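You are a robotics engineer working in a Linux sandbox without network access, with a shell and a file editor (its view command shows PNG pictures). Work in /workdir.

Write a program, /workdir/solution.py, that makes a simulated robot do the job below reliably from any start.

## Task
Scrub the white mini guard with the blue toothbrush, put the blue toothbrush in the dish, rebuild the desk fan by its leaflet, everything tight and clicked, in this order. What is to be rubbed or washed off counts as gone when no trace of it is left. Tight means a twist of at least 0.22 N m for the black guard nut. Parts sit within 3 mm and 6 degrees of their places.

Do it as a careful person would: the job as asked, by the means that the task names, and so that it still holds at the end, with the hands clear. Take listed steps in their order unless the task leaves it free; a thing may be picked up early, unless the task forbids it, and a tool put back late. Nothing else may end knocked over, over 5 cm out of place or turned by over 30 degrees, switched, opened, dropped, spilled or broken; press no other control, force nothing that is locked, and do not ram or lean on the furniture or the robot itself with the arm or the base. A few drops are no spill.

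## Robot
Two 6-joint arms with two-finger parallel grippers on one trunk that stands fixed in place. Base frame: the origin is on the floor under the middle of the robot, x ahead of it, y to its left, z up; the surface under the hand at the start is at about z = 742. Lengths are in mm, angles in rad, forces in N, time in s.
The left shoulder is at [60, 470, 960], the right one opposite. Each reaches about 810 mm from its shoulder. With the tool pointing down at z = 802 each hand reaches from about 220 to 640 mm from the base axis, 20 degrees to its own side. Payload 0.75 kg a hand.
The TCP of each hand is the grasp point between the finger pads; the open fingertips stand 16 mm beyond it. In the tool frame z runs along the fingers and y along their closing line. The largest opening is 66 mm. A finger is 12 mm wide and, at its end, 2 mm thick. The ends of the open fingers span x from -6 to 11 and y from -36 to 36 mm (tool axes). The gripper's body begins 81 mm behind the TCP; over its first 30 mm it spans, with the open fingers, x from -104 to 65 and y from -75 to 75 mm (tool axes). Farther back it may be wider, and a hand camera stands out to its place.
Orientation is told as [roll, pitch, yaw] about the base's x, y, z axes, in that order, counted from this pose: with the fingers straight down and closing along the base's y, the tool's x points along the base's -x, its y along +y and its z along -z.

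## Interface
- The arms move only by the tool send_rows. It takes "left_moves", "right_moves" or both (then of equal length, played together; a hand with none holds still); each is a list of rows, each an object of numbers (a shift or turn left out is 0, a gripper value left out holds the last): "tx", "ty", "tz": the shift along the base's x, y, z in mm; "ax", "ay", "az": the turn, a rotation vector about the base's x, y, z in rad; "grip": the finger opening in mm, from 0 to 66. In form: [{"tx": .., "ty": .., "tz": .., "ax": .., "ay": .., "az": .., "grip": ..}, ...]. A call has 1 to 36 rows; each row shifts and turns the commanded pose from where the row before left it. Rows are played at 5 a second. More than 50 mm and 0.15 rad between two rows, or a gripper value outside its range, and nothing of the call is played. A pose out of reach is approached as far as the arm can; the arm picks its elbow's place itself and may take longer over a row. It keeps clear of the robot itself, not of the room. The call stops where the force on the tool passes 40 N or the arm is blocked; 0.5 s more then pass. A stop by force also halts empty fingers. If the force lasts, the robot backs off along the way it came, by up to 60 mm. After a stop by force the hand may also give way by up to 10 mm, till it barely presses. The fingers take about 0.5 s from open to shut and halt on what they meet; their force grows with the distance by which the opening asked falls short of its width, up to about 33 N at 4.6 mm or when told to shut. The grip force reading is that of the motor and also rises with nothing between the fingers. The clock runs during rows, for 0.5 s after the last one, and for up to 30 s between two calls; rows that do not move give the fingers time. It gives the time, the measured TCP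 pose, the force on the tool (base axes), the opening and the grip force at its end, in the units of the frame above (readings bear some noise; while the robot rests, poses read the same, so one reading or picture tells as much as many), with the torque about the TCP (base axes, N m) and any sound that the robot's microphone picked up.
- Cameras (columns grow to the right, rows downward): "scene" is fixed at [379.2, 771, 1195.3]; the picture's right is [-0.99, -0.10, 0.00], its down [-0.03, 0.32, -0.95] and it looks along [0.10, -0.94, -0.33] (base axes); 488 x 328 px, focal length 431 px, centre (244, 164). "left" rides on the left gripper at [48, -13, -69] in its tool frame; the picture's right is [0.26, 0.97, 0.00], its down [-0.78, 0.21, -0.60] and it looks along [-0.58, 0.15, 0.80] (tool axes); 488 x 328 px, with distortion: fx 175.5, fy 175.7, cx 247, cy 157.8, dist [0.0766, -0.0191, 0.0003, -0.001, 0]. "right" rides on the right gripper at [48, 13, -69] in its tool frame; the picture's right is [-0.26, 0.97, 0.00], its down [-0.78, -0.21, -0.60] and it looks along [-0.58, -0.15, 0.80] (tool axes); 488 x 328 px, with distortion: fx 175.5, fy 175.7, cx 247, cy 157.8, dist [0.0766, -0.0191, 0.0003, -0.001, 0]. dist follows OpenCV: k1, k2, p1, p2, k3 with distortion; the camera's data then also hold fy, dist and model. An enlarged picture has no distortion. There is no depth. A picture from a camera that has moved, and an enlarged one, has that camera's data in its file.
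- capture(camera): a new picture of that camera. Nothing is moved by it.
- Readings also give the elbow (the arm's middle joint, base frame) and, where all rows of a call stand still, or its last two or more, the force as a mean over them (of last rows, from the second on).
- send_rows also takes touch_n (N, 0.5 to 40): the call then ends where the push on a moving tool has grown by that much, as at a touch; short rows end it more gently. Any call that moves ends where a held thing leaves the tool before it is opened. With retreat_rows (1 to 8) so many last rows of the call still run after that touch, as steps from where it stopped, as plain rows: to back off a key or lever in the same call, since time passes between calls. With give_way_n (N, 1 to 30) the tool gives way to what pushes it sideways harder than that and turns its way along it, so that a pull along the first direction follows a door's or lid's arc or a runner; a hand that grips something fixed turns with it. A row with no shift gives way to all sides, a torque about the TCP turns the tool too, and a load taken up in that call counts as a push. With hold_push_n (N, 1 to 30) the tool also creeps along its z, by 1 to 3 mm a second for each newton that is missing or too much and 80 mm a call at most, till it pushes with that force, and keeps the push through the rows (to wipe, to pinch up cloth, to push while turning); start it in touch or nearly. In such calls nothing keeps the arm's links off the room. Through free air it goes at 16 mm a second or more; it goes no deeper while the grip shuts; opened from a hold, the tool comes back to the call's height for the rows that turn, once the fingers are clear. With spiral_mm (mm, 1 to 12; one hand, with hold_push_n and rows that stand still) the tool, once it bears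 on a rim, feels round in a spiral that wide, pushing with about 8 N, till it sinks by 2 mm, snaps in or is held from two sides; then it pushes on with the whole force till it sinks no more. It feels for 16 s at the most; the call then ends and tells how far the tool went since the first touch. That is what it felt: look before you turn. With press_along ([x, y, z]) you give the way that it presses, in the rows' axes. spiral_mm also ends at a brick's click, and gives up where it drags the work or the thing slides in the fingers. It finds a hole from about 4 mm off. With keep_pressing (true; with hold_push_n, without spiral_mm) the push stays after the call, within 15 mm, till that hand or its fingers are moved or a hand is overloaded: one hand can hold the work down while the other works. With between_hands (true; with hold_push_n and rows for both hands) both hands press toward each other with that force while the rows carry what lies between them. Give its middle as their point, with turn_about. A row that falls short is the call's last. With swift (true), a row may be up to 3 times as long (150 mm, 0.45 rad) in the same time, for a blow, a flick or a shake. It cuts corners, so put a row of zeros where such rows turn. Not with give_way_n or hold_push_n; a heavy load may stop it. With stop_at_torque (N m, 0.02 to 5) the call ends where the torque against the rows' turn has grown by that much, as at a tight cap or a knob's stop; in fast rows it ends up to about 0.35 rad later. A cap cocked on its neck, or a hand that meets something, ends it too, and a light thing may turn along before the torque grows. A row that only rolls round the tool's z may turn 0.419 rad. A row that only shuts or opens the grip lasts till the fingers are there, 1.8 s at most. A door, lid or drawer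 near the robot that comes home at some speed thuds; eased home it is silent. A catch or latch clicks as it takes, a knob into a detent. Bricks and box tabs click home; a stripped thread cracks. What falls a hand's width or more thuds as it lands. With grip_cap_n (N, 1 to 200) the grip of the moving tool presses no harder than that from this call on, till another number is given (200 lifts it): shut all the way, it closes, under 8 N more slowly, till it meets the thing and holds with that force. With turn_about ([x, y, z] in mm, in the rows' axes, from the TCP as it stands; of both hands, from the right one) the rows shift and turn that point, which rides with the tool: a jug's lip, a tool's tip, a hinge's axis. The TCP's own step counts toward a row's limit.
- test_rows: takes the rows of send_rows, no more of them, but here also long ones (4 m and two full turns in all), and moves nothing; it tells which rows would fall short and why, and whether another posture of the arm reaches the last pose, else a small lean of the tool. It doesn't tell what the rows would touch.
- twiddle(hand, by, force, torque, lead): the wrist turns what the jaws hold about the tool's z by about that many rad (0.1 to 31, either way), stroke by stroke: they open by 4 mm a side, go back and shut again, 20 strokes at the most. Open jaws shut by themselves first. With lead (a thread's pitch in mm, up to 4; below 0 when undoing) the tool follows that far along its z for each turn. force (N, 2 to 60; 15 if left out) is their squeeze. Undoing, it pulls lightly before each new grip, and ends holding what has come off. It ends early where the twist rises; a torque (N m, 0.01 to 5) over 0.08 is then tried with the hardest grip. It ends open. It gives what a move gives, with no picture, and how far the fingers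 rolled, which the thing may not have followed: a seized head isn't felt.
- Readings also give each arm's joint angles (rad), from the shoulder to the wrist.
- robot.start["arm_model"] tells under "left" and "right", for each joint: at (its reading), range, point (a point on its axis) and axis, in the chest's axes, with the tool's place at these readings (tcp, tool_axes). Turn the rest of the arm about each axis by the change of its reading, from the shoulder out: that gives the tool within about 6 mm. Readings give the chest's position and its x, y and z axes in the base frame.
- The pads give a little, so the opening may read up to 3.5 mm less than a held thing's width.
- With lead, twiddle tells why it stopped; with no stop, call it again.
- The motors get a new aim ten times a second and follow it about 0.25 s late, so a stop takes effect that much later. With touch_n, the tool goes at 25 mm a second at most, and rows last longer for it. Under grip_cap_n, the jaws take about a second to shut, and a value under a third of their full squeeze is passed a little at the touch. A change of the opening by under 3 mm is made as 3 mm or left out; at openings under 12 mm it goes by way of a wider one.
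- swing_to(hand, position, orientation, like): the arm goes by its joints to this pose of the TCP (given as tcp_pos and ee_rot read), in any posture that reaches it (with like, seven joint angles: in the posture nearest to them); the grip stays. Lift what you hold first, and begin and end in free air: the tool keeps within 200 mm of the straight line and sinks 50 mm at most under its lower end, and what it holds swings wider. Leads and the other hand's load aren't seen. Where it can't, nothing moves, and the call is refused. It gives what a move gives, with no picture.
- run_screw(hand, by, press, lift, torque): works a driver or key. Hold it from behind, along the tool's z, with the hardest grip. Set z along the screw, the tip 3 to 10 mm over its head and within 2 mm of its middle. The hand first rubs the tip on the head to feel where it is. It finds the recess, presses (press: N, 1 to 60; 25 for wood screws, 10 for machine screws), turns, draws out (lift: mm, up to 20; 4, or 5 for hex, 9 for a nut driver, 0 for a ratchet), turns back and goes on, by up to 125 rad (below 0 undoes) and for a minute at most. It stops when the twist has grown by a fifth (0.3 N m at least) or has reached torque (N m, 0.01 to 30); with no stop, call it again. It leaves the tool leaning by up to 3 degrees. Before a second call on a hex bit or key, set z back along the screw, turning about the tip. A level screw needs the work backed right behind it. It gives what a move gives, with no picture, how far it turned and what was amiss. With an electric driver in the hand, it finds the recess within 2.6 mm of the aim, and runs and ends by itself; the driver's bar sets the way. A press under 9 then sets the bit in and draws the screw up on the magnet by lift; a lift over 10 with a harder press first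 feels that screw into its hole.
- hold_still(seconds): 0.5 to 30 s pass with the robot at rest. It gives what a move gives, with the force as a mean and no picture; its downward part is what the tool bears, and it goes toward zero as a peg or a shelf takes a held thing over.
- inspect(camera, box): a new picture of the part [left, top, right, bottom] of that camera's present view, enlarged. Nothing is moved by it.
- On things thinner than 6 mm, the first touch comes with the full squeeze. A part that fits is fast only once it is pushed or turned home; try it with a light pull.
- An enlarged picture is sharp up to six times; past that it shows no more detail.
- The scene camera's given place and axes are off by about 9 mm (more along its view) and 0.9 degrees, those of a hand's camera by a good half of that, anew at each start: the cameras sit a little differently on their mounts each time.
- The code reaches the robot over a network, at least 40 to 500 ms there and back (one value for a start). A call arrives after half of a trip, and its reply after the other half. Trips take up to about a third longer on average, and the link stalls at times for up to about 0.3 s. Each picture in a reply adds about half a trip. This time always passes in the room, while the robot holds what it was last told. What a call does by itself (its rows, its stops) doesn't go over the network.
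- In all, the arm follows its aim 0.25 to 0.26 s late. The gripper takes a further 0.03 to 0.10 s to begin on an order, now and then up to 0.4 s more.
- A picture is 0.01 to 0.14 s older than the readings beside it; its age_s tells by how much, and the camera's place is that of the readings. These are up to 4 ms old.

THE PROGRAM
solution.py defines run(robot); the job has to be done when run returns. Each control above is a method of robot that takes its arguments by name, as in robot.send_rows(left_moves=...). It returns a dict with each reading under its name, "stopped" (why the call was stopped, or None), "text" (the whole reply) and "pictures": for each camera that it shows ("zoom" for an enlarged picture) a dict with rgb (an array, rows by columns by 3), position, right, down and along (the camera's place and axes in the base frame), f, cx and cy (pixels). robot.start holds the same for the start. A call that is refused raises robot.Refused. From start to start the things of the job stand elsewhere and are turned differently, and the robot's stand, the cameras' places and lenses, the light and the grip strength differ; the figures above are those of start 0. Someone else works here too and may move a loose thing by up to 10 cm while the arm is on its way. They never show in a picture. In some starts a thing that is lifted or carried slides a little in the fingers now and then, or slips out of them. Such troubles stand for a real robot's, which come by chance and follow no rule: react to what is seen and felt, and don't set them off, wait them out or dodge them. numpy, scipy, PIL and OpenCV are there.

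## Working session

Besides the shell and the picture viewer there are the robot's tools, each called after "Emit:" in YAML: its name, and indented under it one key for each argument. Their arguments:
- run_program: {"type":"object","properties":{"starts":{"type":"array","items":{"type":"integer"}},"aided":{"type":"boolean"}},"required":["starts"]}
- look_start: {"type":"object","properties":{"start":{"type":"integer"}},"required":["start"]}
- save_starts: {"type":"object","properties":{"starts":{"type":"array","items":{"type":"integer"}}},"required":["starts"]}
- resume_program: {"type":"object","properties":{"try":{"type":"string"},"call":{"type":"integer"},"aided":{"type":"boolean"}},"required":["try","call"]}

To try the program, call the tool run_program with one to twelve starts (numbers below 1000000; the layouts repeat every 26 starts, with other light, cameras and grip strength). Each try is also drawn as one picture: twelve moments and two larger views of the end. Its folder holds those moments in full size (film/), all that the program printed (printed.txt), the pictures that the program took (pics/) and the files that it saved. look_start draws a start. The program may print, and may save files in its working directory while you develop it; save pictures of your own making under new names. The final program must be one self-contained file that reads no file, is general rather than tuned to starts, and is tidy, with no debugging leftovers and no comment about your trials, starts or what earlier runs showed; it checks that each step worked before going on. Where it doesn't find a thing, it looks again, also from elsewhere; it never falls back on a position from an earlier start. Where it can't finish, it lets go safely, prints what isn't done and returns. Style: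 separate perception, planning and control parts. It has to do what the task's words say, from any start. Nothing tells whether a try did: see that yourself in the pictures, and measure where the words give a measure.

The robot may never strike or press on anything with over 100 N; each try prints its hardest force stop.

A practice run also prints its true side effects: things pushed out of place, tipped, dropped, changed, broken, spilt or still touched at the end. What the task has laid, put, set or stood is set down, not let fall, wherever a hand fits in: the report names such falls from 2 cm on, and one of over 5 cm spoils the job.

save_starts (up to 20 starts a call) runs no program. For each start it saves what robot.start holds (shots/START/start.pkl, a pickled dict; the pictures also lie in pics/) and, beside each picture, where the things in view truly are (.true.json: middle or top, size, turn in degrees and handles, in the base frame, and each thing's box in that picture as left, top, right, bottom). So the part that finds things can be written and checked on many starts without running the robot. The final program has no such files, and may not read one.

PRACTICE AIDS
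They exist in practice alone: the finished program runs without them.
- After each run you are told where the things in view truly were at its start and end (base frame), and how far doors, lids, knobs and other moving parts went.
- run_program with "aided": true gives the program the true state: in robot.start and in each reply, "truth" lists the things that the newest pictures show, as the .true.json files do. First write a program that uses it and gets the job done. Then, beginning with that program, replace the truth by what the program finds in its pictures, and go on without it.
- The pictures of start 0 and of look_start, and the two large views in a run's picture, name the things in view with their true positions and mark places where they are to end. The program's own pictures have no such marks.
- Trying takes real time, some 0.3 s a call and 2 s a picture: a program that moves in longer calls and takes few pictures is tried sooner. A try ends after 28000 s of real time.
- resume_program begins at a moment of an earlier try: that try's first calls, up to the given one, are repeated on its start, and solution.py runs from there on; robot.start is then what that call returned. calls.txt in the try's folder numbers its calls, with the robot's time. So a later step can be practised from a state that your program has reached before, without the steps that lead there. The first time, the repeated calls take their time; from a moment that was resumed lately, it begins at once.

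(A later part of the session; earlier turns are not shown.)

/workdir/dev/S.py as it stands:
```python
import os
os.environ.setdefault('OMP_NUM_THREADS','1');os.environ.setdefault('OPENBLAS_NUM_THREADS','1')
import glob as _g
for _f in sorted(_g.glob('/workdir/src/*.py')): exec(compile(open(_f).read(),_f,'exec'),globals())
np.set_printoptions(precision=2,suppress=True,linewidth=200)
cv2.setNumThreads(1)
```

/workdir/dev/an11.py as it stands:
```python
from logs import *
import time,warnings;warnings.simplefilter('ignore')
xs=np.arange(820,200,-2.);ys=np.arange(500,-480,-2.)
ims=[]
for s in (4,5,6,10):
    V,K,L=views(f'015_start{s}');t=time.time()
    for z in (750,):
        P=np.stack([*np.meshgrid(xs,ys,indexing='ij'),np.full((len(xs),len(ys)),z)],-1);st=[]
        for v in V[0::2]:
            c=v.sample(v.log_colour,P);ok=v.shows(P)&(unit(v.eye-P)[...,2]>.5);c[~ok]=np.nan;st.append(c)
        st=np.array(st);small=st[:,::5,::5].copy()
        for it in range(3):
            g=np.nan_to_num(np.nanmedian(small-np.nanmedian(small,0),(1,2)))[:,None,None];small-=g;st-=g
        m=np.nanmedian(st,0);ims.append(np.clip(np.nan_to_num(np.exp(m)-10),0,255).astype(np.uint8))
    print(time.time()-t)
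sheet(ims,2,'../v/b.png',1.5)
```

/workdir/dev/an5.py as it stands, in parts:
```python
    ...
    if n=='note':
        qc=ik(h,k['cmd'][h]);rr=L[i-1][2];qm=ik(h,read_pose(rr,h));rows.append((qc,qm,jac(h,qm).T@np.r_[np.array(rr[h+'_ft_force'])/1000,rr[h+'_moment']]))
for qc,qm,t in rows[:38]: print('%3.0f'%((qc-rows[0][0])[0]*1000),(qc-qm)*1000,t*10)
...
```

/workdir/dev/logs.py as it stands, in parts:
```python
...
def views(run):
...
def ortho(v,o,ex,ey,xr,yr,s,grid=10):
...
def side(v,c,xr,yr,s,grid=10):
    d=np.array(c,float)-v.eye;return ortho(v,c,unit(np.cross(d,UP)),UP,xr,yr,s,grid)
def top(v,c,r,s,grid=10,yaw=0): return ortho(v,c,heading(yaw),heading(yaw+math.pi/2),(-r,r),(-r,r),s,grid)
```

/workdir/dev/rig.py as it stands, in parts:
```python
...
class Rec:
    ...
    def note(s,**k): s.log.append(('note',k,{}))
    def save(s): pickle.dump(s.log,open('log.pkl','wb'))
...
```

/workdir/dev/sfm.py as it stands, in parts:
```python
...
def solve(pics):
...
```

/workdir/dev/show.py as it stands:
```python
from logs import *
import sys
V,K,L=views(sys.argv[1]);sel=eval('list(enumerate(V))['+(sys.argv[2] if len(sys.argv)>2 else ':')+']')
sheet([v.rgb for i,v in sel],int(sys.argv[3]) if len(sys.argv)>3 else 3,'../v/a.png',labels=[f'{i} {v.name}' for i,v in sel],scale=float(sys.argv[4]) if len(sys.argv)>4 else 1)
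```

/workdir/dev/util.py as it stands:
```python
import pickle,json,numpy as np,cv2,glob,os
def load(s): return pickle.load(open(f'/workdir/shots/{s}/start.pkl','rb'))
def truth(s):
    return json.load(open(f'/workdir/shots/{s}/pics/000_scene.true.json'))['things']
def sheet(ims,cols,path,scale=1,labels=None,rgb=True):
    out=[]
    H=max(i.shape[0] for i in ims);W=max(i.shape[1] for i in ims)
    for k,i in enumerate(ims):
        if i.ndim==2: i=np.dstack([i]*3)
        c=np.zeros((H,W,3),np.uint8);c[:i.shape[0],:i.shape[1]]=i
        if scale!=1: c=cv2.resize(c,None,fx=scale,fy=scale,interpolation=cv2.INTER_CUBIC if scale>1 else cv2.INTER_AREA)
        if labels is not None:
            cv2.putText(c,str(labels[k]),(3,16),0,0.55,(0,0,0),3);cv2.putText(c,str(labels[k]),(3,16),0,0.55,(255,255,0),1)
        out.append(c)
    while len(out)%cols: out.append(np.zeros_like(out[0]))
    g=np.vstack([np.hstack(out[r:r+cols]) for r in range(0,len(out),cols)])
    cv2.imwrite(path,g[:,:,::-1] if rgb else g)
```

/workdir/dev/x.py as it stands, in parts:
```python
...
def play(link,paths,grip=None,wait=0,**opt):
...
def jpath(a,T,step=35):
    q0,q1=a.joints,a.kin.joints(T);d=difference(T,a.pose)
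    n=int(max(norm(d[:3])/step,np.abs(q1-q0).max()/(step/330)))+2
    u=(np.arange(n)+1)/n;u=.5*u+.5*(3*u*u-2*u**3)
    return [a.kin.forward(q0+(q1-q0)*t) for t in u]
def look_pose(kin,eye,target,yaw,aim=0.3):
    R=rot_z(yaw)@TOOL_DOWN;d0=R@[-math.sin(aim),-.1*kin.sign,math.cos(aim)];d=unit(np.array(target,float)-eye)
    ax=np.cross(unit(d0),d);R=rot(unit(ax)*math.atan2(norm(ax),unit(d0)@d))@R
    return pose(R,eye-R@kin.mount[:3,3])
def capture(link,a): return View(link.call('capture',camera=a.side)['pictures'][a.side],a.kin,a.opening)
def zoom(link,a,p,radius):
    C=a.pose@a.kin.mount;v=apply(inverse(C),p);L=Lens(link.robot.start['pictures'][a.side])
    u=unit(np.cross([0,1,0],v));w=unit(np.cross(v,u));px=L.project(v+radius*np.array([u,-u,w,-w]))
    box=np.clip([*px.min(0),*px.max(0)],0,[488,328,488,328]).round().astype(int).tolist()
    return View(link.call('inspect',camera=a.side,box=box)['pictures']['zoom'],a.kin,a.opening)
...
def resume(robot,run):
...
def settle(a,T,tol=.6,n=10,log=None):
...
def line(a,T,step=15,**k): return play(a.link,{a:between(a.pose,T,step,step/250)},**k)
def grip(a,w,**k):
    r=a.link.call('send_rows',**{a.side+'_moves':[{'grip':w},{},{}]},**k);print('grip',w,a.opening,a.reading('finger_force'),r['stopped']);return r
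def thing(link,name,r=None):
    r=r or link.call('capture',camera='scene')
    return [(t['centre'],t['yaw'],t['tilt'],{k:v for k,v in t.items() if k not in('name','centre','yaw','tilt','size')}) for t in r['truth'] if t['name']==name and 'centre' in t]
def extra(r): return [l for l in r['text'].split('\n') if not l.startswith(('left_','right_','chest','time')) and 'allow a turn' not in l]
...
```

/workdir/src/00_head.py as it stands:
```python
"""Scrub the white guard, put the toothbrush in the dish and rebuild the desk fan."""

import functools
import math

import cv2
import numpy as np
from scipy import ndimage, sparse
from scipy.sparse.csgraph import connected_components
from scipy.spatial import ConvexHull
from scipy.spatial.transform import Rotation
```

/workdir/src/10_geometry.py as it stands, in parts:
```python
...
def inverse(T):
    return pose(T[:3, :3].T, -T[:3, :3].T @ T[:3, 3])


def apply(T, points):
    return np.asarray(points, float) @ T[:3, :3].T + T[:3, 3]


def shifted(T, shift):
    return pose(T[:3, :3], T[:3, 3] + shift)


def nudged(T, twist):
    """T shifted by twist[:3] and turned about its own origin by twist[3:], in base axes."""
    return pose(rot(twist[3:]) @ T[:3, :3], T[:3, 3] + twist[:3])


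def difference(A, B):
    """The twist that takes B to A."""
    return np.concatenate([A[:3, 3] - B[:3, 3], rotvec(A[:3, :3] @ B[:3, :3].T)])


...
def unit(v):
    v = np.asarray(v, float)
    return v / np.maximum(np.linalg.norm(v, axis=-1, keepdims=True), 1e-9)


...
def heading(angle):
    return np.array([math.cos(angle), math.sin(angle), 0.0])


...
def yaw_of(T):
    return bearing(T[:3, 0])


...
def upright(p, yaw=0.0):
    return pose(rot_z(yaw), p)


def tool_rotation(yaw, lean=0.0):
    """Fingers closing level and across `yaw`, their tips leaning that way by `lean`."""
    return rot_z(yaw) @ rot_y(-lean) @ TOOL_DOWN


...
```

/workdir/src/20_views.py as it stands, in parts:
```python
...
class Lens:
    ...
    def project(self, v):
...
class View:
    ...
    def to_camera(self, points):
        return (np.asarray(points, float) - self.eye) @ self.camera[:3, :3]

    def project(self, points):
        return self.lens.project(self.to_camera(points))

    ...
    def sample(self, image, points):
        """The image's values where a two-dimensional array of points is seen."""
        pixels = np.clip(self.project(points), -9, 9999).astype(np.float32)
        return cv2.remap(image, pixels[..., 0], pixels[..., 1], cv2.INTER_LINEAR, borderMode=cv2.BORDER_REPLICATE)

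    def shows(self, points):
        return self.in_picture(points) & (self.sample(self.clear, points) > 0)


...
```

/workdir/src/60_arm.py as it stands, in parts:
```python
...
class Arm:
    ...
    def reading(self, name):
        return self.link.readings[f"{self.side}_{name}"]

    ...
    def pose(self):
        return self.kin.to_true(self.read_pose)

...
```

View /workdir/v/a.png

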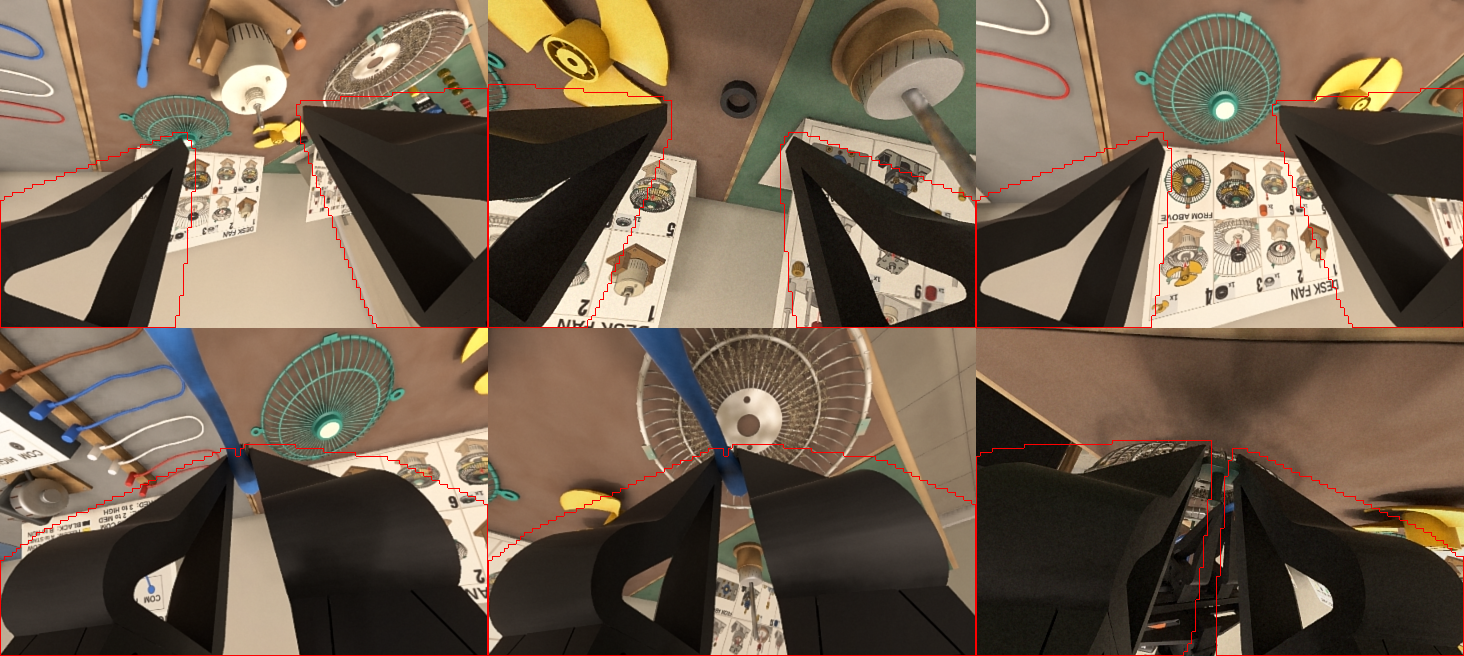

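View /workdir/v/b.png

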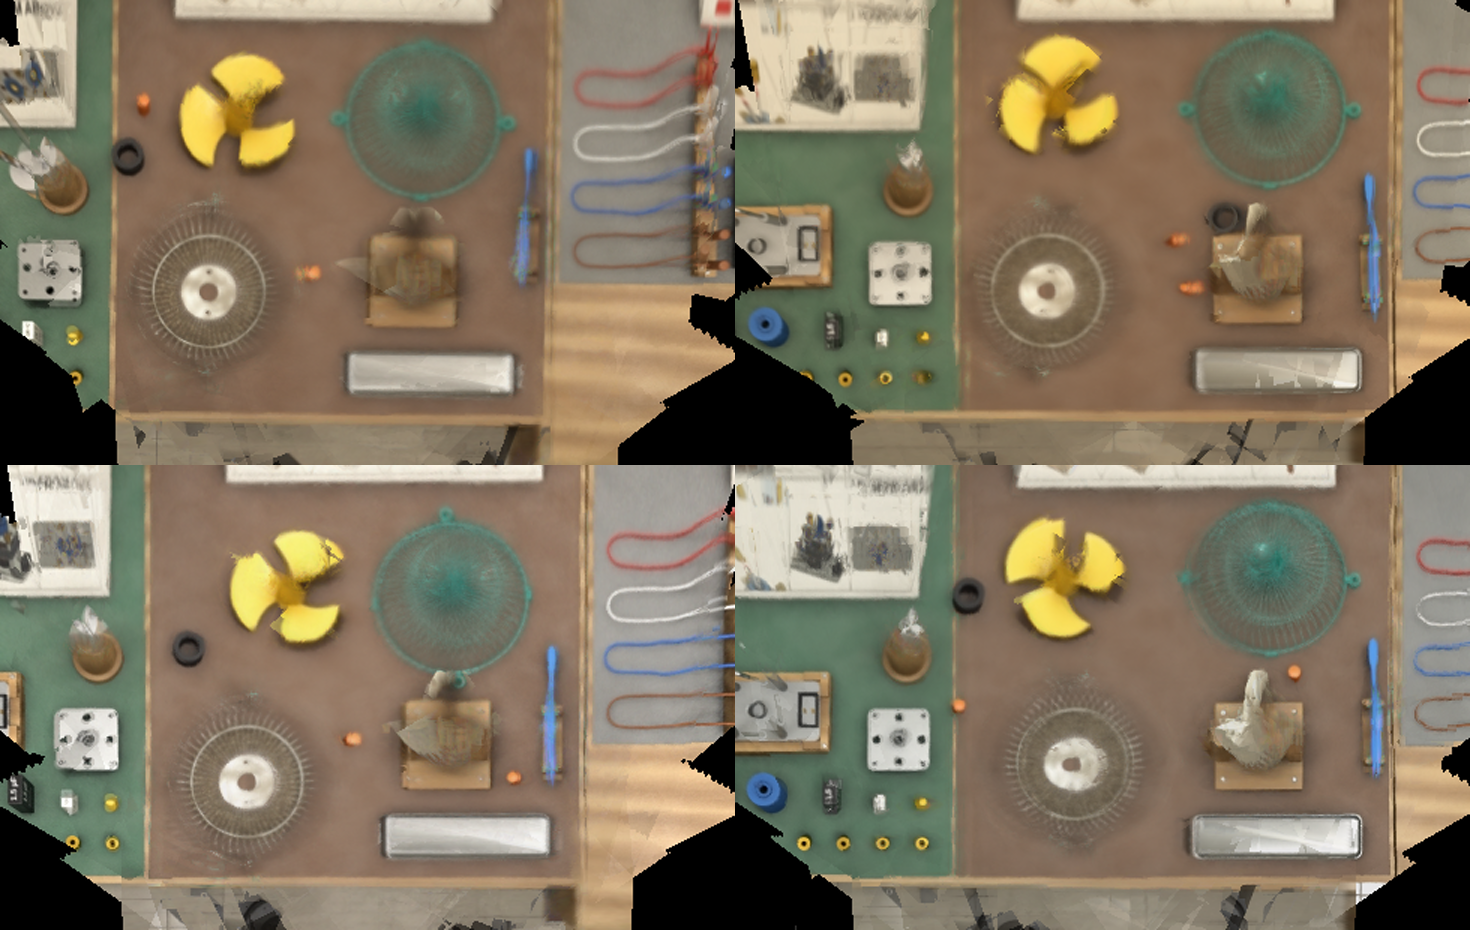

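```bash
cd /workdir
cat > src/30_fit.py <<'E'
# ======================================================================
# Perception: fitting a part's edges to pictures
# ======================================================================

# A tone is a mix of log red, green and blue that is higher inside an edge than outside it.
LIGHT = np.array([1, 1, 1]) / 3
DARK = -LIGHT
ORANGE = np.array([1.2, -0.3, -0.8])
YELLOW = np.array([0.3, 0.7, -0.9])
TEAL = np.array([-1.0, 0.8, 0.3])
BLUE = np.array([-0.8, 0.0, 1.0])

NEAR, FAR = 1, -1


def edge_rows(tone, points, along, outward=(0, 0, 0), radius=0.0, side=0):
    """Edge samples: sharp edges, or with a radius the outlines of a round rod about the points."""
    rows = np.zeros((len(points), 14))
    rows[:, 0:3], rows[:, 3:6], rows[:, 6:9], rows[:, 9:12] = points, along, outward, tone
    rows[:, 12], rows[:, 13] = radius, side
    return np.vstack([rows, rows * ([1] * 12 + [-1, 1])]) if np.any(radius) else rows


def spokes(count):
    return np.array([heading(2 * math.pi * (i + 0.5) / count) for i in range(count)])


def ring(tone, r, z, count=36, x=0.0, side=0, wire=0.0):
    """A level circle; with a side, only its half that is NEAR to or FAR from the camera."""
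    out = spokes(count)
    return edge_rows(tone, r * out + [x, 0, z], np.cross(UP, out), out, wire, side)


def rod(tone, a, b, radius, count=6):
    share = (np.arange(count) + 0.5) / count
    a, b = np.array(a, float), np.array(b, float)
    return edge_rows(tone, a + share[:, None] * (b - a), unit(b - a), radius=np.interp(share, [0, 1], np.resize(radius, 2)))


def border(tone, a, b, count=6):
    """A straight level edge with the tone on its left, seen from above."""
    rows = rod(tone, a, b, 0.0, count)
    rows[:, 6:9] = np.cross(rows[:, 3:6], UP)
    return rows


def drum(tone, r, bottom, top, count=36):
    return np.vstack([ring(tone, r, top, count, side=FAR), ring(tone, r, bottom, count, side=NEAR),
                      rod(tone, (0, 0, bottom), (0, 0, top), r, count // 8)])


class Profiles:
    """How strongly the tone falls at each distance across each visible edge sample."""

    STEPS = np.linspace(-1, 1, 61)

    def __init__(self, edges, T, views, reach):
        self.offsets = self.STEPS * reach
        found = [self.of_view(edges, T, view) for view in views]
        self.points, self.normals, self.fall, self.pixel, self.rows = (np.concatenate(c) for c in zip(*found))
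        self.moves = np.hstack([self.normals, np.cross(self.points - T[:3, 3], self.normals)])

    def of_view(self, edges, T, view):
        points, along, outward = apply(T, edges[:, :3]), edges[:, 3:6] @ T[:3, :3].T, edges[:, 6:9] @ T[:3, :3].T
        sight = unit(points - view.eye)
        normals = unit(np.cross(along, sight))
        normals *= np.sign(edges[:, 12] + (normals * outward).sum(1))[:, None]
        points = points + normals * np.abs(edges[:, 12:13])
        facing = edges[:, 13] * (outward * sight).sum(1) * np.sign(sight @ T[:3, 2]) >= 0
        rows = np.flatnonzero(facing & view.shows(points[None])[0])
        points, normals = points[rows], normals[rows]
        pixel = view.to_camera(points)[:, 2] / view.lens.focal[0]
        if not len(rows):
            return points, normals, np.zeros((0, len(self.offsets))), pixel, rows
        step = self.offsets[1] - self.offsets[0]
        blur = max(step, 0.8 * np.median(pixel))
        lines = points[:, None] + self.offsets[:, None] * normals[:, None]
        colours = sum(view.sample(view.log_colour, lines + k * blur * along[rows, None]) for k in (-1, 0, 1)) / 3
        tones = np.einsum("nsc,nc->ns", colours, edges[rows, 9:12])
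        fall = -3 * blur / step * ndimage.gaussian_filter1d(tones, blur / step, order=1, mode="nearest")
        return points, normals, np.maximum(fall, 0), pixel, rows

    def best_shift(self, twists):
        """The twist, of those given, that puts most of the edges on a fall of their tone."""
        index = np.rint((twists @ self.moves.T - self.offsets[0]) / (self.offsets[1] - self.offsets[0]))
        worth = np.pad(self.fall / (self.fall + 0.3), ((0, 0), (1, 1)))
        index = np.clip(index.astype(int) + 1, 0, worth.shape[1] - 1)
        return twists[worth[np.arange(len(worth)), index].sum(1).argmax()]

    def peaks(self, window):
        """Offset and strength of the strongest fall near each sample."""
        fall, rows = self.fall, np.arange(len(self.fall))
        crest = (fall[:, 1:-1] >= fall[:, :-2]) & (fall[:, 1:-1] > fall[:, 2:])
        k = 1 + (crest * fall[:, 1:-1] * np.exp(-0.5 * (self.offsets[1:-1] / window[:, None]) ** 2)).argmax(1)
        a, b, c = fall[rows, k - 1], fall[rows, k], fall[rows, k + 1]
        fraction = np.clip(0.5 * (a - c) / np.minimum(a - 2 * b + c, -1e-9), -1, 1)
        return self.offsets[k] + fraction * (self.offsets[1] - self.offsets[0]), b * crest[rows, k - 1]


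Fit = collections.namedtuple("Fit", "pose share")


def fit_edges(edges, guess, views, freedom, reach=8.0):
    """The pose near the guess at which the edges match the pictures, and the share of them that do.

    The rows of `freedom` are the twists by which the guess may well be off.
    """
    T, profiles = guess, Profiles(edges, guess, views, 1.3 * reach)
    if len(profiles.rows) < 12:
        return Fit(guess, 0.0)
    effect = np.abs(freedom @ profiles.moves.T).max(1)
    ways = [i for i in np.argsort(-effect)[:3] if effect[i] > 1.5]
    if ways:
        steps = [np.linspace(-1, 1, 17) * min(2.5, reach / effect[i]) for i in ways]
        T = nudged(T, profiles.best_shift(np.array(list(itertools.product(*steps))) @ freedom[ways]))
    firmness = np.linalg.inv(freedom.T @ freedom)
    for window in (2.5, 2.0, 1.5, 1.0, 0.7, 0.5, 0.4):
        profiles = Profiles(edges, T, views, 2.5 * window + 4 * np.median(profiles.pixel))
        if len(profiles.rows) < 12:
            return Fit(guess, 0.0)
        slack = window + profiles.pixel
        offsets, strength = profiles.peaks(slack)
        weight = np.minimum(strength / 0.2, 1) ** 2 / (1 + (2 * offsets / slack) ** 2) ** 2 / (0.3 + 0.5 * profiles.pixel) ** 2
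        J = profiles.moves
        T = nudged(T, np.linalg.solve(J.T * weight @ J + firmness, J.T * weight @ offsets - firmness @ difference(T, guess)))
    return Fit(T, float(np.mean((np.abs(offsets) < 0.5 + 0.7 * profiles.pixel) & (strength > 0.08))))


def leeway(shift, height, tilt, turn):
    return np.diag([shift, shift, height, tilt, tilt, turn])


E
sed -i 's/^import functools/import collections\nimport functools\nimport itertools/' src/00_head.py
cat >> dev/logs.py <<'E'
def draw(v,edges,T,s=1):
    p=Profiles(edges,T,[v],3);im=cv2.resize(v.rgb,None,fx=s,fy=s)
    if len(p.rows):
        o,st=p.peaks(.4+p.pixel)
        for q,ok in zip((v.project(p.points)+.5)*s-.5,(abs(o)<.5+.7*p.pixel)&(st>.08)): cv2.circle(im,tuple(int(round(c*8)) for c in q),9,(0,0,255) if ok else (255,0,0),-1,cv2.LINE_AA,3)
    return im
def groups(gs,T,V):
    out=[]
    for g in gs:
        p=Profiles(g,T,V,4)
        if len(p.rows): o,s=p.peaks(1.5+p.pixel);out.append('%.2f/%.2f'%(np.median(o),np.median(s)))
        else: out.append('-')
    return ' '.join(out)
E
cd dev && cat > an12.py <<'E'
from logs import *
V,K,L=views('008')
M=dict(
 motor=([ring(LIGHT,41.5,0,60,side=FAR),rod(DARK,(0,0,21),(0,0,30),3,6)],upright([445,-197,837]),[31,32,34,35,37,38]),
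 white=([ring(LIGHT,37,2,48),ring(DARK,13,2,24),ring(DARK,3.5,2,12,x=27),ring(DARK,3.5,2,12,x=-27),ring(LIGHT,102,35,40,wire=2.5),ring(LIGHT,74,6,30,wire=1.2)],upright([372,59,743],math.radians(75)),[58,59,63,64]),
 teal=([ring(-TEAL,14,46,30),ring(TEAL,102,2,40,wire=2.5)]+[r for x in(-113.5,113.5) for r in (ring(TEAL,9,4,16,x=x,side=FAR),ring(TEAL,9,0,16,x=x,side=NEAR),ring(-TEAL,4,4,16,x=x,side=NEAR),ring(-TEAL,4,0,16,x=x,side=FAR))],upright([677,-209,744],math.pi/2),[48,49,50,52,53,54]),
 imp=([ring(LIGHT,17,40,36,side=NEAR),ring(DARK,15,40,36),ring(LIGHT,9.5,40,24),ring(DARK,3.2,40,12)],upright([624,33,743]),[68,69]),
 nut=([ring(DARK,21,14,side=FAR),ring(DARK,21,0,side=NEAR),rod(DARK,(0,0,0),(0,0,14),21),ring(LIGHT,12.5,14,side=NEAR)],upright([643,171,743]),[71]),
 cap=([ring(ORANGE,8,15,side=FAR),ring(ORANGE,8,0,side=NEAR),rod(ORANGE,(0,0,0),(0,0,15),8)],upright([405,-120,744]),[56]))
ims=[]
for n,(gs,T,ix) in M.items():
    W=[V[i] for i in ix];E=np.vstack(gs);f=fit_edges(E,T,W,leeway(4,1.4,.002,.05 if n in('white','teal') else .001))
    print(n,f.pose[:3,3],np.degrees(yaw_of(f.pose)).round(1),round(f.share,2),groups(gs,f.pose,W))
    ims+=[draw(v,E,f.pose) for v in W[-1:]]
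    M[n]=f.pose
p=lambda n,z=0:M[n][:3,3]+[0,0,z]
ims+=[top(V[69],p('imp',40),20,8,5),top(V[31],p('motor'),50,3.3),side(V[34],p('motor'),(-80,80),(-55,55),3)]
sheet(ims,3,'../v/a.png')
E
python3 an12.py
```

```text
motor [ 447.81 -193.27  837.55] -0.0 0.86 -0.14/0.81 0.15/0.31
white [373.43  59.63 743.02] 75.5 0.86 0.03/1.09 -0.11/0.99 -0.02/1.21 -0.07/1.27 -1.05/0.64 -0.09/0.89
teal [ 678.5  -207.22  744.65] 90.3 0.67 0.28/0.50 0.28/0.49 0.01/0.68 -0.29/0.57 0.13/0.72 0.27/0.67 -0.26/0.64 -0.38/0.37 0.03/0.29 1.21/0.24
imp [616.3   31.75 751.06] 0.0 1.0 0.26/0.80 0.12/1.41 0.20/1.43 -0.03/1.45
nut [646.49 173.64 742.63] -0.0 0.75 -0.01/0.54 -0.06/0.62 0.31/0.34 0.65/0.16
cap [ 406.94 -118.27  742.87] -0.0 1.0 -0.14/0.77 -0.14/0.48 0.12/0.87
```

View /workdir/v/a.png

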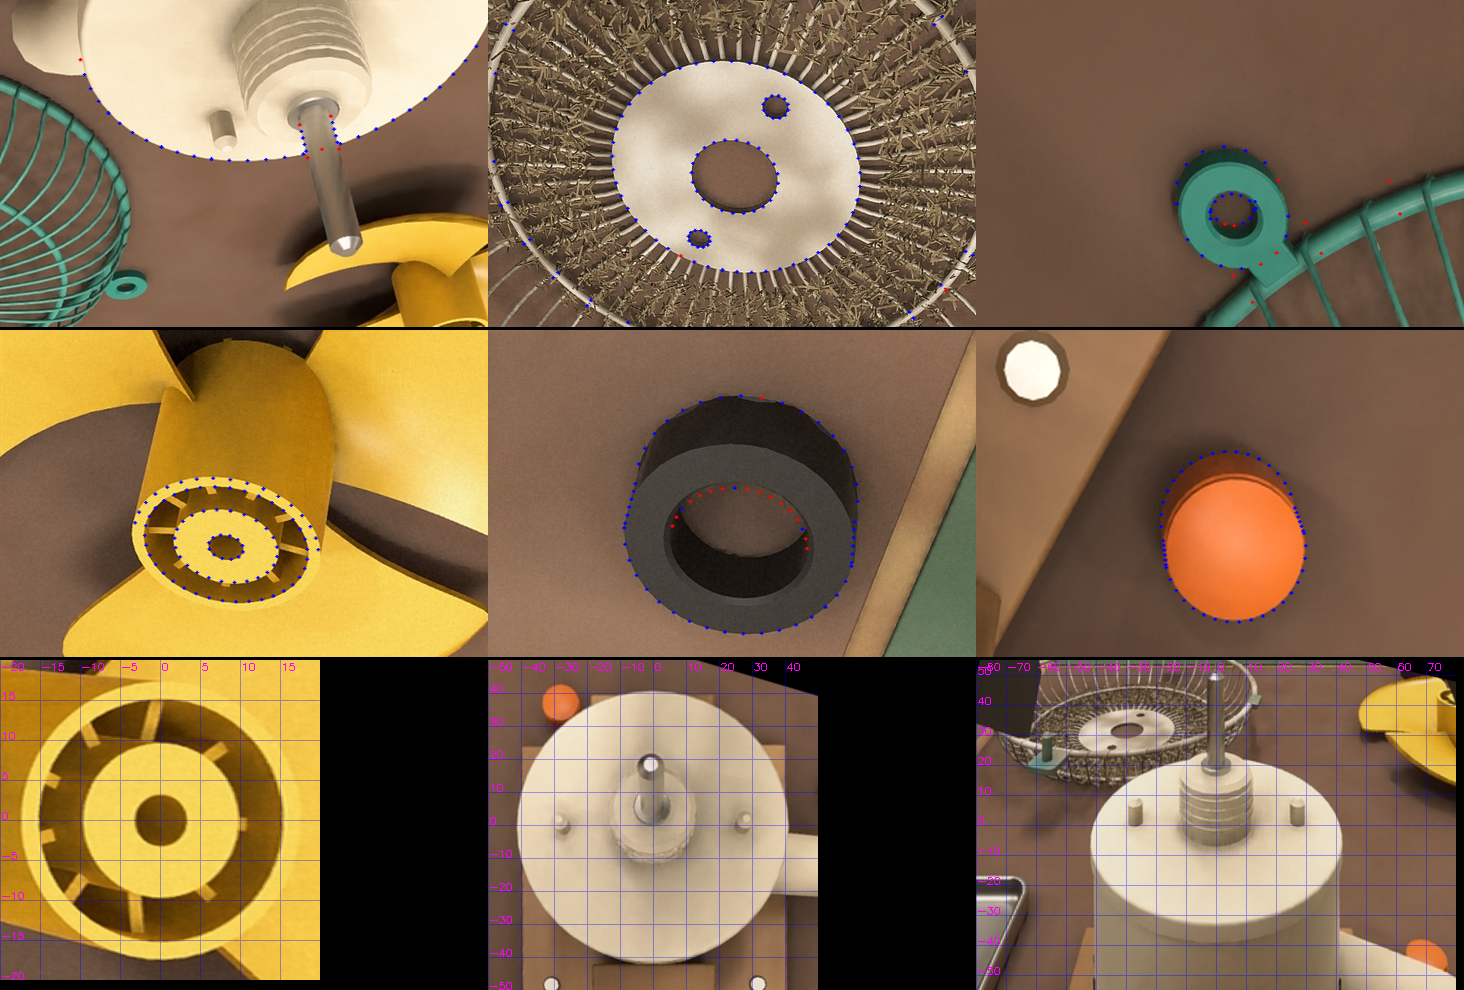

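```bash
cd /workdir/dev && cat > an13.py <<'E'
from logs import *
E={'white mini guard':np.vstack([ring(LIGHT,37,2,48),ring(DARK,13,2,24),ring(DARK,3.5,2,12,x=27),ring(DARK,3.5,2,12,x=-27)]),
'teal front guard':np.vstack([ring(-TEAL,14.3,46,30)]),'black guard nut':drum(DARK,21,0,14),'orange rim cap':drum(ORANGE,8,0,15)}
for s in (4,5,6,10):
    V,K,L=views(f'015_start{s}');print(s)
    for t in truth(s):
        if t['name'] in E:
            T=upright([*t['centre'][:2],742],math.radians(t['yaw']+90));o=[]
            for h in SIDES+('both',):
                f=fit_edges(E[t['name']],T,[v for v in V[1::2] if h in(v.side,'both')],leeway(4,4,.002,.02));o.append('%18s %.1f'%(np.round(f.pose[:3,3]-T[:3,3],1),f.share))
            print('  ',t['name'][:6],T[:2,3],*o)
E
python3 an13.py
```

```text
4
   white  [430. 225.]   [ 2.4 -2.5  2.3] 1.0   [ 1.5 -3.9  3.2] 0.9   [ 2.3 -2.5  2.3] 0.9
   teal f [662. -58.]   [ 0.5 -7.5 -0.7] 0.8   [-0.1 -3.5 -2.2] 0.8   [-1.3 -4.7 -0.6] 0.7
   black  [607. 334.]   [ 3.9 -4.3  1.4] 1.0   [ 3.9 -0.4  2.2] 0.6   [ 2.8 -4.2  4. ] 0.7
   orange [455.  91.]   [ 0.4 -3.4  2.6] 0.9   [-0.8 -2.7  4.2] 0.5   [-0.  -2.6  3.6] 0.7
   orange [675. 315.]   [ 3.6 -5.6  3.4] 1.0   [ 3.7 -2.8  4. ] 0.9   [ 2.1 -5.5  5.2] 0.9
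5
   white  [431.  85.]   [ 2.6 -0.7  1.8] 1.0   [ 2.8 -1.1  1.4] 1.0   [ 2.8 -1.   1.4] 1.0
   teal f [ 675. -211.]   [ 2.4 -0.9 -3. ] 0.6   [ 3.  -0.3 -0.4] 0.9   [ 3.4 -0.1 -1.6] 0.7
   black  [ 527. -152.]   [ 2.1 -1.9  2.7] 0.5   [-0.9 -6.8 -4.4] 0.2   [ 1.6 -1.7  2.4] 0.5
   orange [ 433. -102.]   [ 3.  -2.5  3. ] 0.9   [ 2.6 -0.5  2.1] 0.7   [ 2.3 -1.5  3.8] 0.8
6
   white  [397. 171.]      [1.6 0.5 1.2] 1.0      [2.5 0.1 0.6] 1.0      [1.9 0.2 0.5] 1.0
   teal f [ 644. -101.]   [ 1.8 -0.8 -0.8] 0.8   [ 2.1  0.8 -0.5] 0.9      [1.4 0.2 0.3] 0.8
   black  [574. 249.]   [ 2.2  0.3 -1.1] 0.9   [ 2.6  1.7 -1. ] 0.9   [ 2.   0.4 -0.5] 0.9
   orange [453.  34.]   [ 0.7 -0.8  1.6] 0.9      [1.  0.2 1.8] 0.5   [ 0.7 -0.3  2.3] 0.7
   orange [ 402. -185.]      [0.6 0.3 3.6] 0.7      [1.1 0.5 1.6] 0.9   [ 0.9 -0.1  2.9] 0.8
10
   white  [422.  47.]   [ 1.1  1.7 -2.1] 1.0   [ 1.1 -1.  -1.9] 1.0   [ 1.3  0.6 -3.3] 1.0
   teal f [ 675. -211.]   [ 0.6 -0.5 -6.6] 0.7   [ 2.  -1.8 -5.4] 0.9   [ 2.4 -1.6 -6.3] 0.8
   black  [647. 189.]   [ 2.3 -0.1 -4.9] 1.0   [ 1.4 -0.4 -4. ] 0.9   [ 1.9  0.1 -4.4] 1.0
   orange [498. 201.]   [ 1.8  1.  -2.7] 1.0   [ 1.  -0.8 -1.7] 1.0   [ 1.8  0.9 -2.9] 1.0
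   orange [ 543. -243.]   [-0.6  1.8 -0.5] 0.4   [ 1.5 -2.  -3.1] 0.9   [ 1.3 -2.  -2.8] 0.7
```

```bash
cd /workdir
cd dev && cat > an14.py <<'E'
from logs import *
V,K,L=views('008')
def scan(f,T,W,A,B):
    best=[]
    for a in A:
        for b in B:
            p=Profiles(f(a,b),T,W,2);best.append(((p.fall[:,30]/(p.fall[:,30]+.5)).mean(),a,b))
    return np.round(max(best),2)
Wh=upright([373.43,59.63,743.02],math.radians(75.5));Te=upright([678.5,-207.22,744.65],math.radians(90.3));Mo=upright([447.81,-193.27,837.55])
W=[V[i] for i in (58,60,61,63,65,66)]
for w in (2,2.5,3): print('rim',w,scan(lambda r,z:ring(LIGHT,r,z,100,wire=w),Wh,W,np.arange(97,106,.5),np.arange(31,41,.5)))
W=[V[i] for i in (48,50,52,54)]
print('teal rim',scan(lambda r,z:ring(TEAL,r,z,100,wire=2.5),Te,W,np.arange(97,104,.5),np.arange(0,7,.5)))
print('teal ring',scan(lambda r,z:ring(TEAL,r,z,100,wire=1.2),Te,W,np.arange(66,80,.5),np.arange(20,36,1)))
B=upright([476.5,-304.8,744],math.radians(1))
ims=[ortho(V[63],apply(Wh,[112,0,38]),Wh[:3,0],Wh[:3,1],(-20,20),(-15,15),9,5),ortho(V[61],apply(Wh,[0,102,38]),Wh[:3,0],Wh[:3,1],(-20,20),(-15,15),9,5),ortho(V[66],apply(Wh,[0,102,38]),Wh[:3,0],Wh[:3,1],(-20,20),(-15,15),9,5),
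 side(V[65],apply(Wh,[113,0,38]),(-20,20),(-10,20),9,5),side(V[53],apply(Te,[0,0,0]),(-30,30),(20,60),6,5),side(V[56],[406.94,-118.27,742.87],(-15,15),(-10,25),8,5)]
sheet(ims,3,'../v/a.png')
ims=[ortho(V[40],apply(B,[0,0,20]),B[:3,0],B[:3,1],(-100,100),(-15,15),6),ortho(V[43],B[:3,3],B[:3,0],UP,(-100,100),(0,35),6),side(V[63],Wh[:3,3],(-150,150),(0,50),4),side(V[68],[627,35,743],(-100,100),(-10,45),4)]
sheet(ims,1,'../v/b.png')
E
python3 an14.py; python3 -c "
import cv2,numpy as np
a,b=cv2.imread('../v/a.png'),cv2.imread('../v/b.png');a=np.pad(a,((0,0),(0,b.shape[1]-a.shape[1]),(0,0)));cv2.imwrite('../v/a.png',np.vstack([a,b]))"
```

```text
rim 2 [  0.44 100.    36.  ]
rim 2.5 [  0.31 100.    35.  ]
rim 3 [  0.25 101.5   37.  ]
teal rim [  0.39 100.5    2.  ]
teal ring [ 0.37 74.   25.  ]
```

View /workdir/v/a.png

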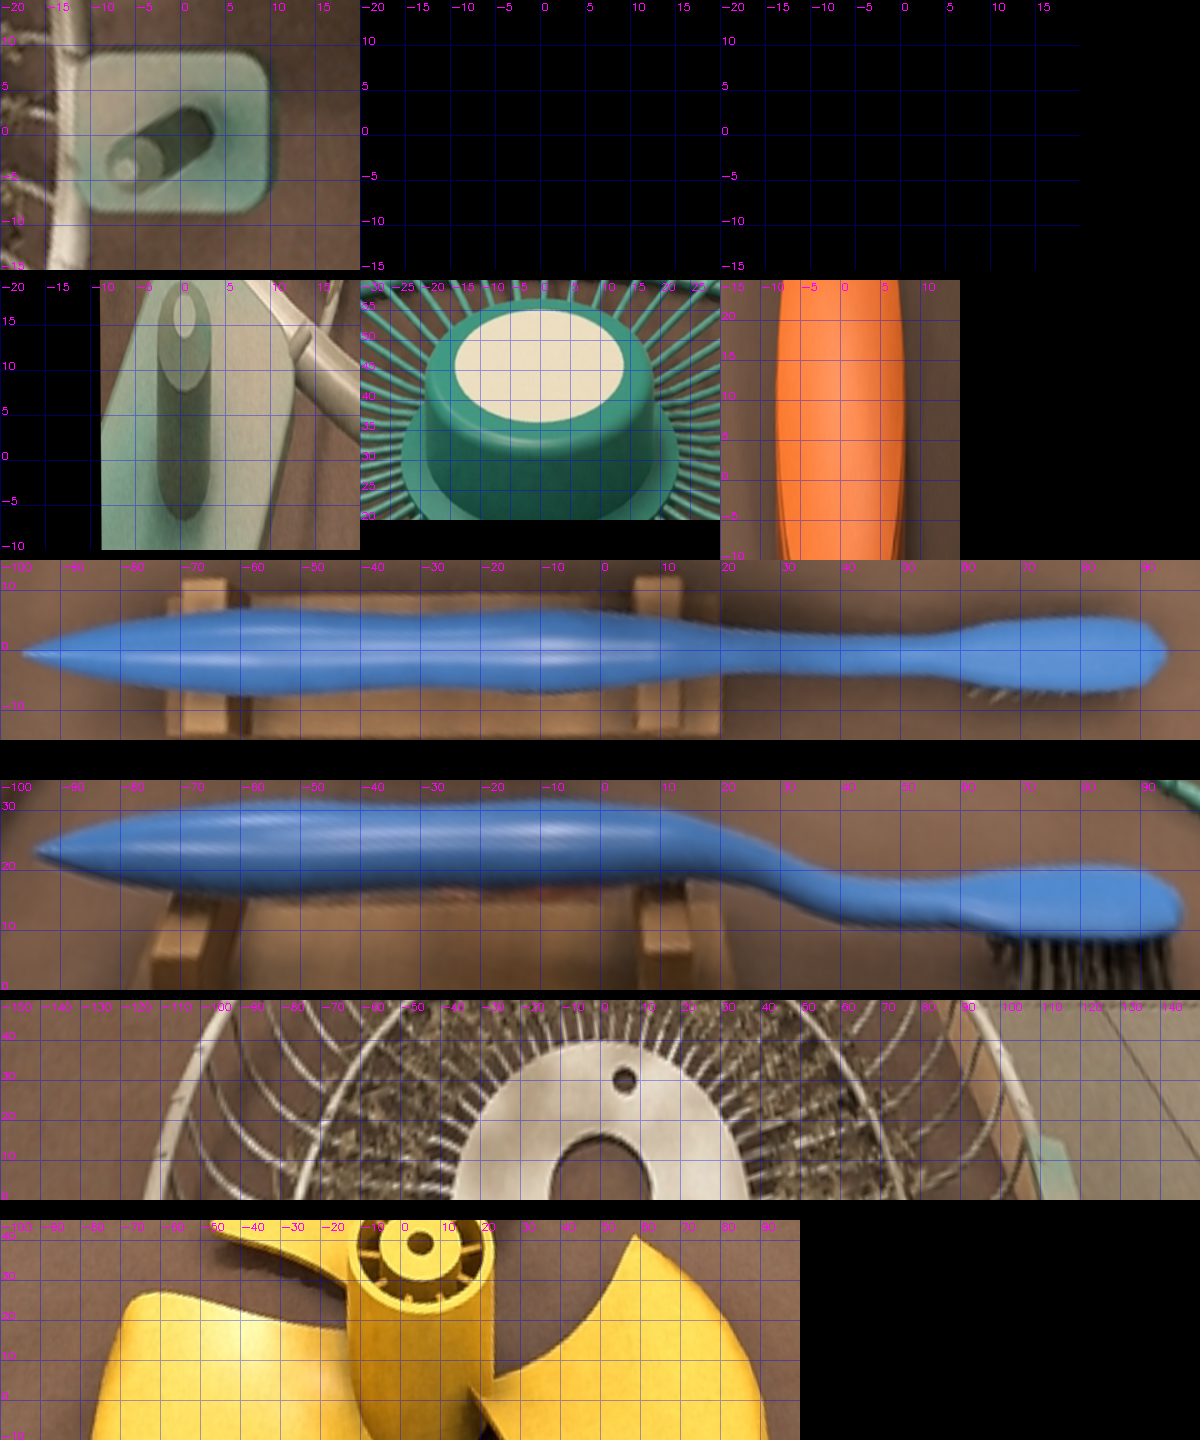

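```bash
cd /workdir && cat >> dev/x.py <<'E'
def clampT(a,T):
    w=T[:3,3]-T[:3,2]*199.8-a.kin.shoulder;h=math.hypot(*w[:2]);m=math.sqrt(597**2-w[2]**2)
    return shifted(T,[*(w[:2]*(min(h,m)/h-1)),0])
def goto(a,T,z=960,**k):
    up=lambda T:clampT(a,shifted(T,[0,0,max(0,z-T[2,3])]))
    line(a,up(a.pose),30,**k);play(a.link,{a:jpath(a,up(T))});line(a,T,25)
def hold(yaw,lean,p,deep): return pose(tool_rotation(yaw,lean),p)@pose(p=[-2.5,0,deep-16])
def pick(a,T,w,z=960):
    goto(a,shifted(T,[0,0,35]),z,grip=w);settle(a,shifted(T,[0,0,35]),1.5,3);line(a,T,7);settle(a,T,.8,4);grip(a,0);line(a,shifted(T,[0,0,25]),7)
def put(a,T,w,z=960):
    goto(a,shifted(T,[0,0,20]),z);line(a,T,5);settle(a,T,.8,4);grip(a,w);line(a,shifted(T,[0,0,35]),10)
def rep(a,T,r=None):
    print('  ',np.round(difference(a.pose,T)*[1,1,1,1e3,1e3,1e3],1),a.reading('ft_force'),a.reading('moment'),extra(r) if r else '')
def ncall(link): print('call',sum(n!='note' for n,_,_ in link.robot.log)-1)
E
cat > solution.py <<'E'
import sys;sys.path.insert(0,'/workdir/dev')
from x import *
def run(robot):
  link,L,R=resume(robot,'008')
  try:
    M=upright([447.8,-193.3,837.55],.01);W=upright([374,60.5,743.5],math.radians(75.5))
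    g=hold(0,.45,[0,-100,36],9)
    pick(R,hold(.1,.2,[407,-118.3,751],5),30);put(R,hold(.1,.2,[530,-70,751],5),30)
    pick(R,W@g,30);print(thing(link,'white mini guard'))
    goto(R,shifted(M@g,[0,0,62]));print(settle(R,shifted(M@g,[0,0,62])),thing(link,'white mini guard'))
    E=np.vstack([ring(LIGHT,37,2,48),ring(LIGHT,100,36,100,wire=2.1),ring(LIGHT,74,6,40,wire=1.2)])
    link.robot.note(name='white');capture(link,R);v=zoom(link,R,apply(M,[0,0,62]),110)
    play(link,{L:jpath(L,look_pose(L.kin,np.array([400,20,1050.]),M[:3,3]+[0,0,50],-1.3))},wait=2)
    w=zoom(link,L,apply(M,[0,0,62]),110)
    for u in (v,w):
        f=fit_edges(E,R.pose@inverse(g),[u],leeway(3,8,.08,.02),14);print(f.share,difference(f.pose,R.pose@inverse(g))*[1,1,1,1e3,1e3,1e3])
    line(R,shifted(M@g,[0,0,28]),8);settle(R,shifted(M@g,[0,0,28]));zoom(link,L,apply(M,[0,0,20]),45);zoom(link,R,apply(M,[0,0,20]),45)
    r=line(R,shifted(M@g,[0,0,-1]),3);rep(R,M@g,r);print(thing(link,'white mini guard'));zoom(link,L,apply(M,[0,0,10]),45)
    grip(R,25);line(R,shifted(M@g,[0,0,80]));zoom(link,L,apply(M,[0,0,10]),45);print(thing(link,'white mini guard'));ncall(link)
  finally: link.robot.save()
E
```

```text
(no output)
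```

Emit:
resume_program:
  try: "008_start14"
  call: 44
  aided: true

```text
start 14: the program ran to its end; ended at 144 s after 76 calls; force stops 0; side effects: none; picture: runs/016_start14/film.png
truly, at the start (base frame, mm): blue toothbrush middle [474.0, -308.0, 759.0], turned -179.0 degrees; white mini guard middle [372.0, 59.0, 769.0], turned -15.0 degrees; dish top [325.0, -221.0, 746.0], turned -90.0 degrees; teal front guard middle [675.0, -211.0, 765.0], turned -180.0 degrees; black guard nut middle [643.0, 171.0, 749.0], turned -83.0 degrees; yellow impeller middle [624.0, 33.0, 762.0], turned 115.0 degrees; orange rim cap middle [529.0, -155.0, 750.0], turned 61.0 degrees; orange rim cap middle [405.0, -120.0, 750.0], turned -88.0 degrees; dish middle [325.0, -221.0, 748.0], turned -90.0 degrees; yellow shaft cap middle [368.0, 251.0, 753.0], turned 90.0 degrees; brass thumb nut middle [315.0, 250.0, 749.0], turned 90.0 degrees; brush rest middle [445.0, -308.0, 752.0], turned -89.0 degrees; white thermal fuse middle [368.0, 306.0, 754.0], turned -90.0 degrees; front motor shield middle [450.0, 281.0, 756.0], turned -90.0 degrees; brass thumb nut middle [315.0, 302.0, 749.0], turned 90.0 degrees; rotor middle [565.0, 271.0, 820.0], turned 90.0 degrees
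truly, at the end (base frame, mm): blue toothbrush middle [474.0, -308.0, 759.0], turned -179.0 degrees; white mini guard middle [445.0, -196.0, 864.0], turned -88.0 degrees; dish top [325.0, -221.0, 746.0], turned -90.0 degrees; teal front guard middle [675.0, -211.0, 765.0], turned -180.0 degrees; black guard nut middle [643.0, 171.0, 749.0], turned -83.0 degrees; yellow impeller middle [624.0, 33.0, 762.0], turned 115.0 degrees; orange rim cap middle [529.0, -155.0, 750.0], turned 61.0 degrees; orange rim cap middle [529.0, -71.0, 750.0], turned -90.0 degrees; brush rest middle [445.0, -308.0, 752.0], turned -89.0 degrees; dish middle [325.0, -221.0, 748.0], turned -90.0 degrees; brown lead middle [493.0, -486.0, 751.0]; blue lead middle [565.0, -486.0, 751.0]; brown plug middle [475.0, -579.0, 770.0], turned 90.0 degrees; white lead middle [637.0, -486.0, 751.0]; brown plug middle [511.0, -579.0, 770.0], turned 90.0 degrees; blue plug middle [547.0, -579.0, 770.0], turned 90.0 degrees
grip 0 14.8 32.0 None
grip 30 29.9 0.0 None
grip 0 10.9 31.7 None
[([373.0, 61.0, 778.0], -17.0, 9, {'foot_top_z': [733.0, 823.0]})]
(9, array([ 0.87, -1.34,  0.13,  0.01,  0.01, -0.01])) [([443.0, -199.0, 901.0], -88.0, 16, {'foot_top_z': [839.0, 963.0]})]
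0.43333333333333335 [  3.83   1.74  11.76 -84.66  49.98  -0.05]
0.39590443686006827 [  -0.22   -0.71   -4.27 -137.64  131.22   -0.17]
   [  1.7   1.3   5.3  27.7  -8.9 -28.5] [-0.3, -0.4, 5.0] [0.57, -0.04, -0.13] []
[([445.0, -195.0, 866.0], -88.0, 3, {'foot_top_z': [832.0, 900.0]})]
grip 25 25.0 0.1 None
[([445.0, -196.0, 864.0], -88.0, 0, {'foot_top_z': [837.0, 891.0]})]
call 76
```

```bash
cd /workdir/dev && python3 show.py 016 : 4 .8
```

```text
(no output)
```

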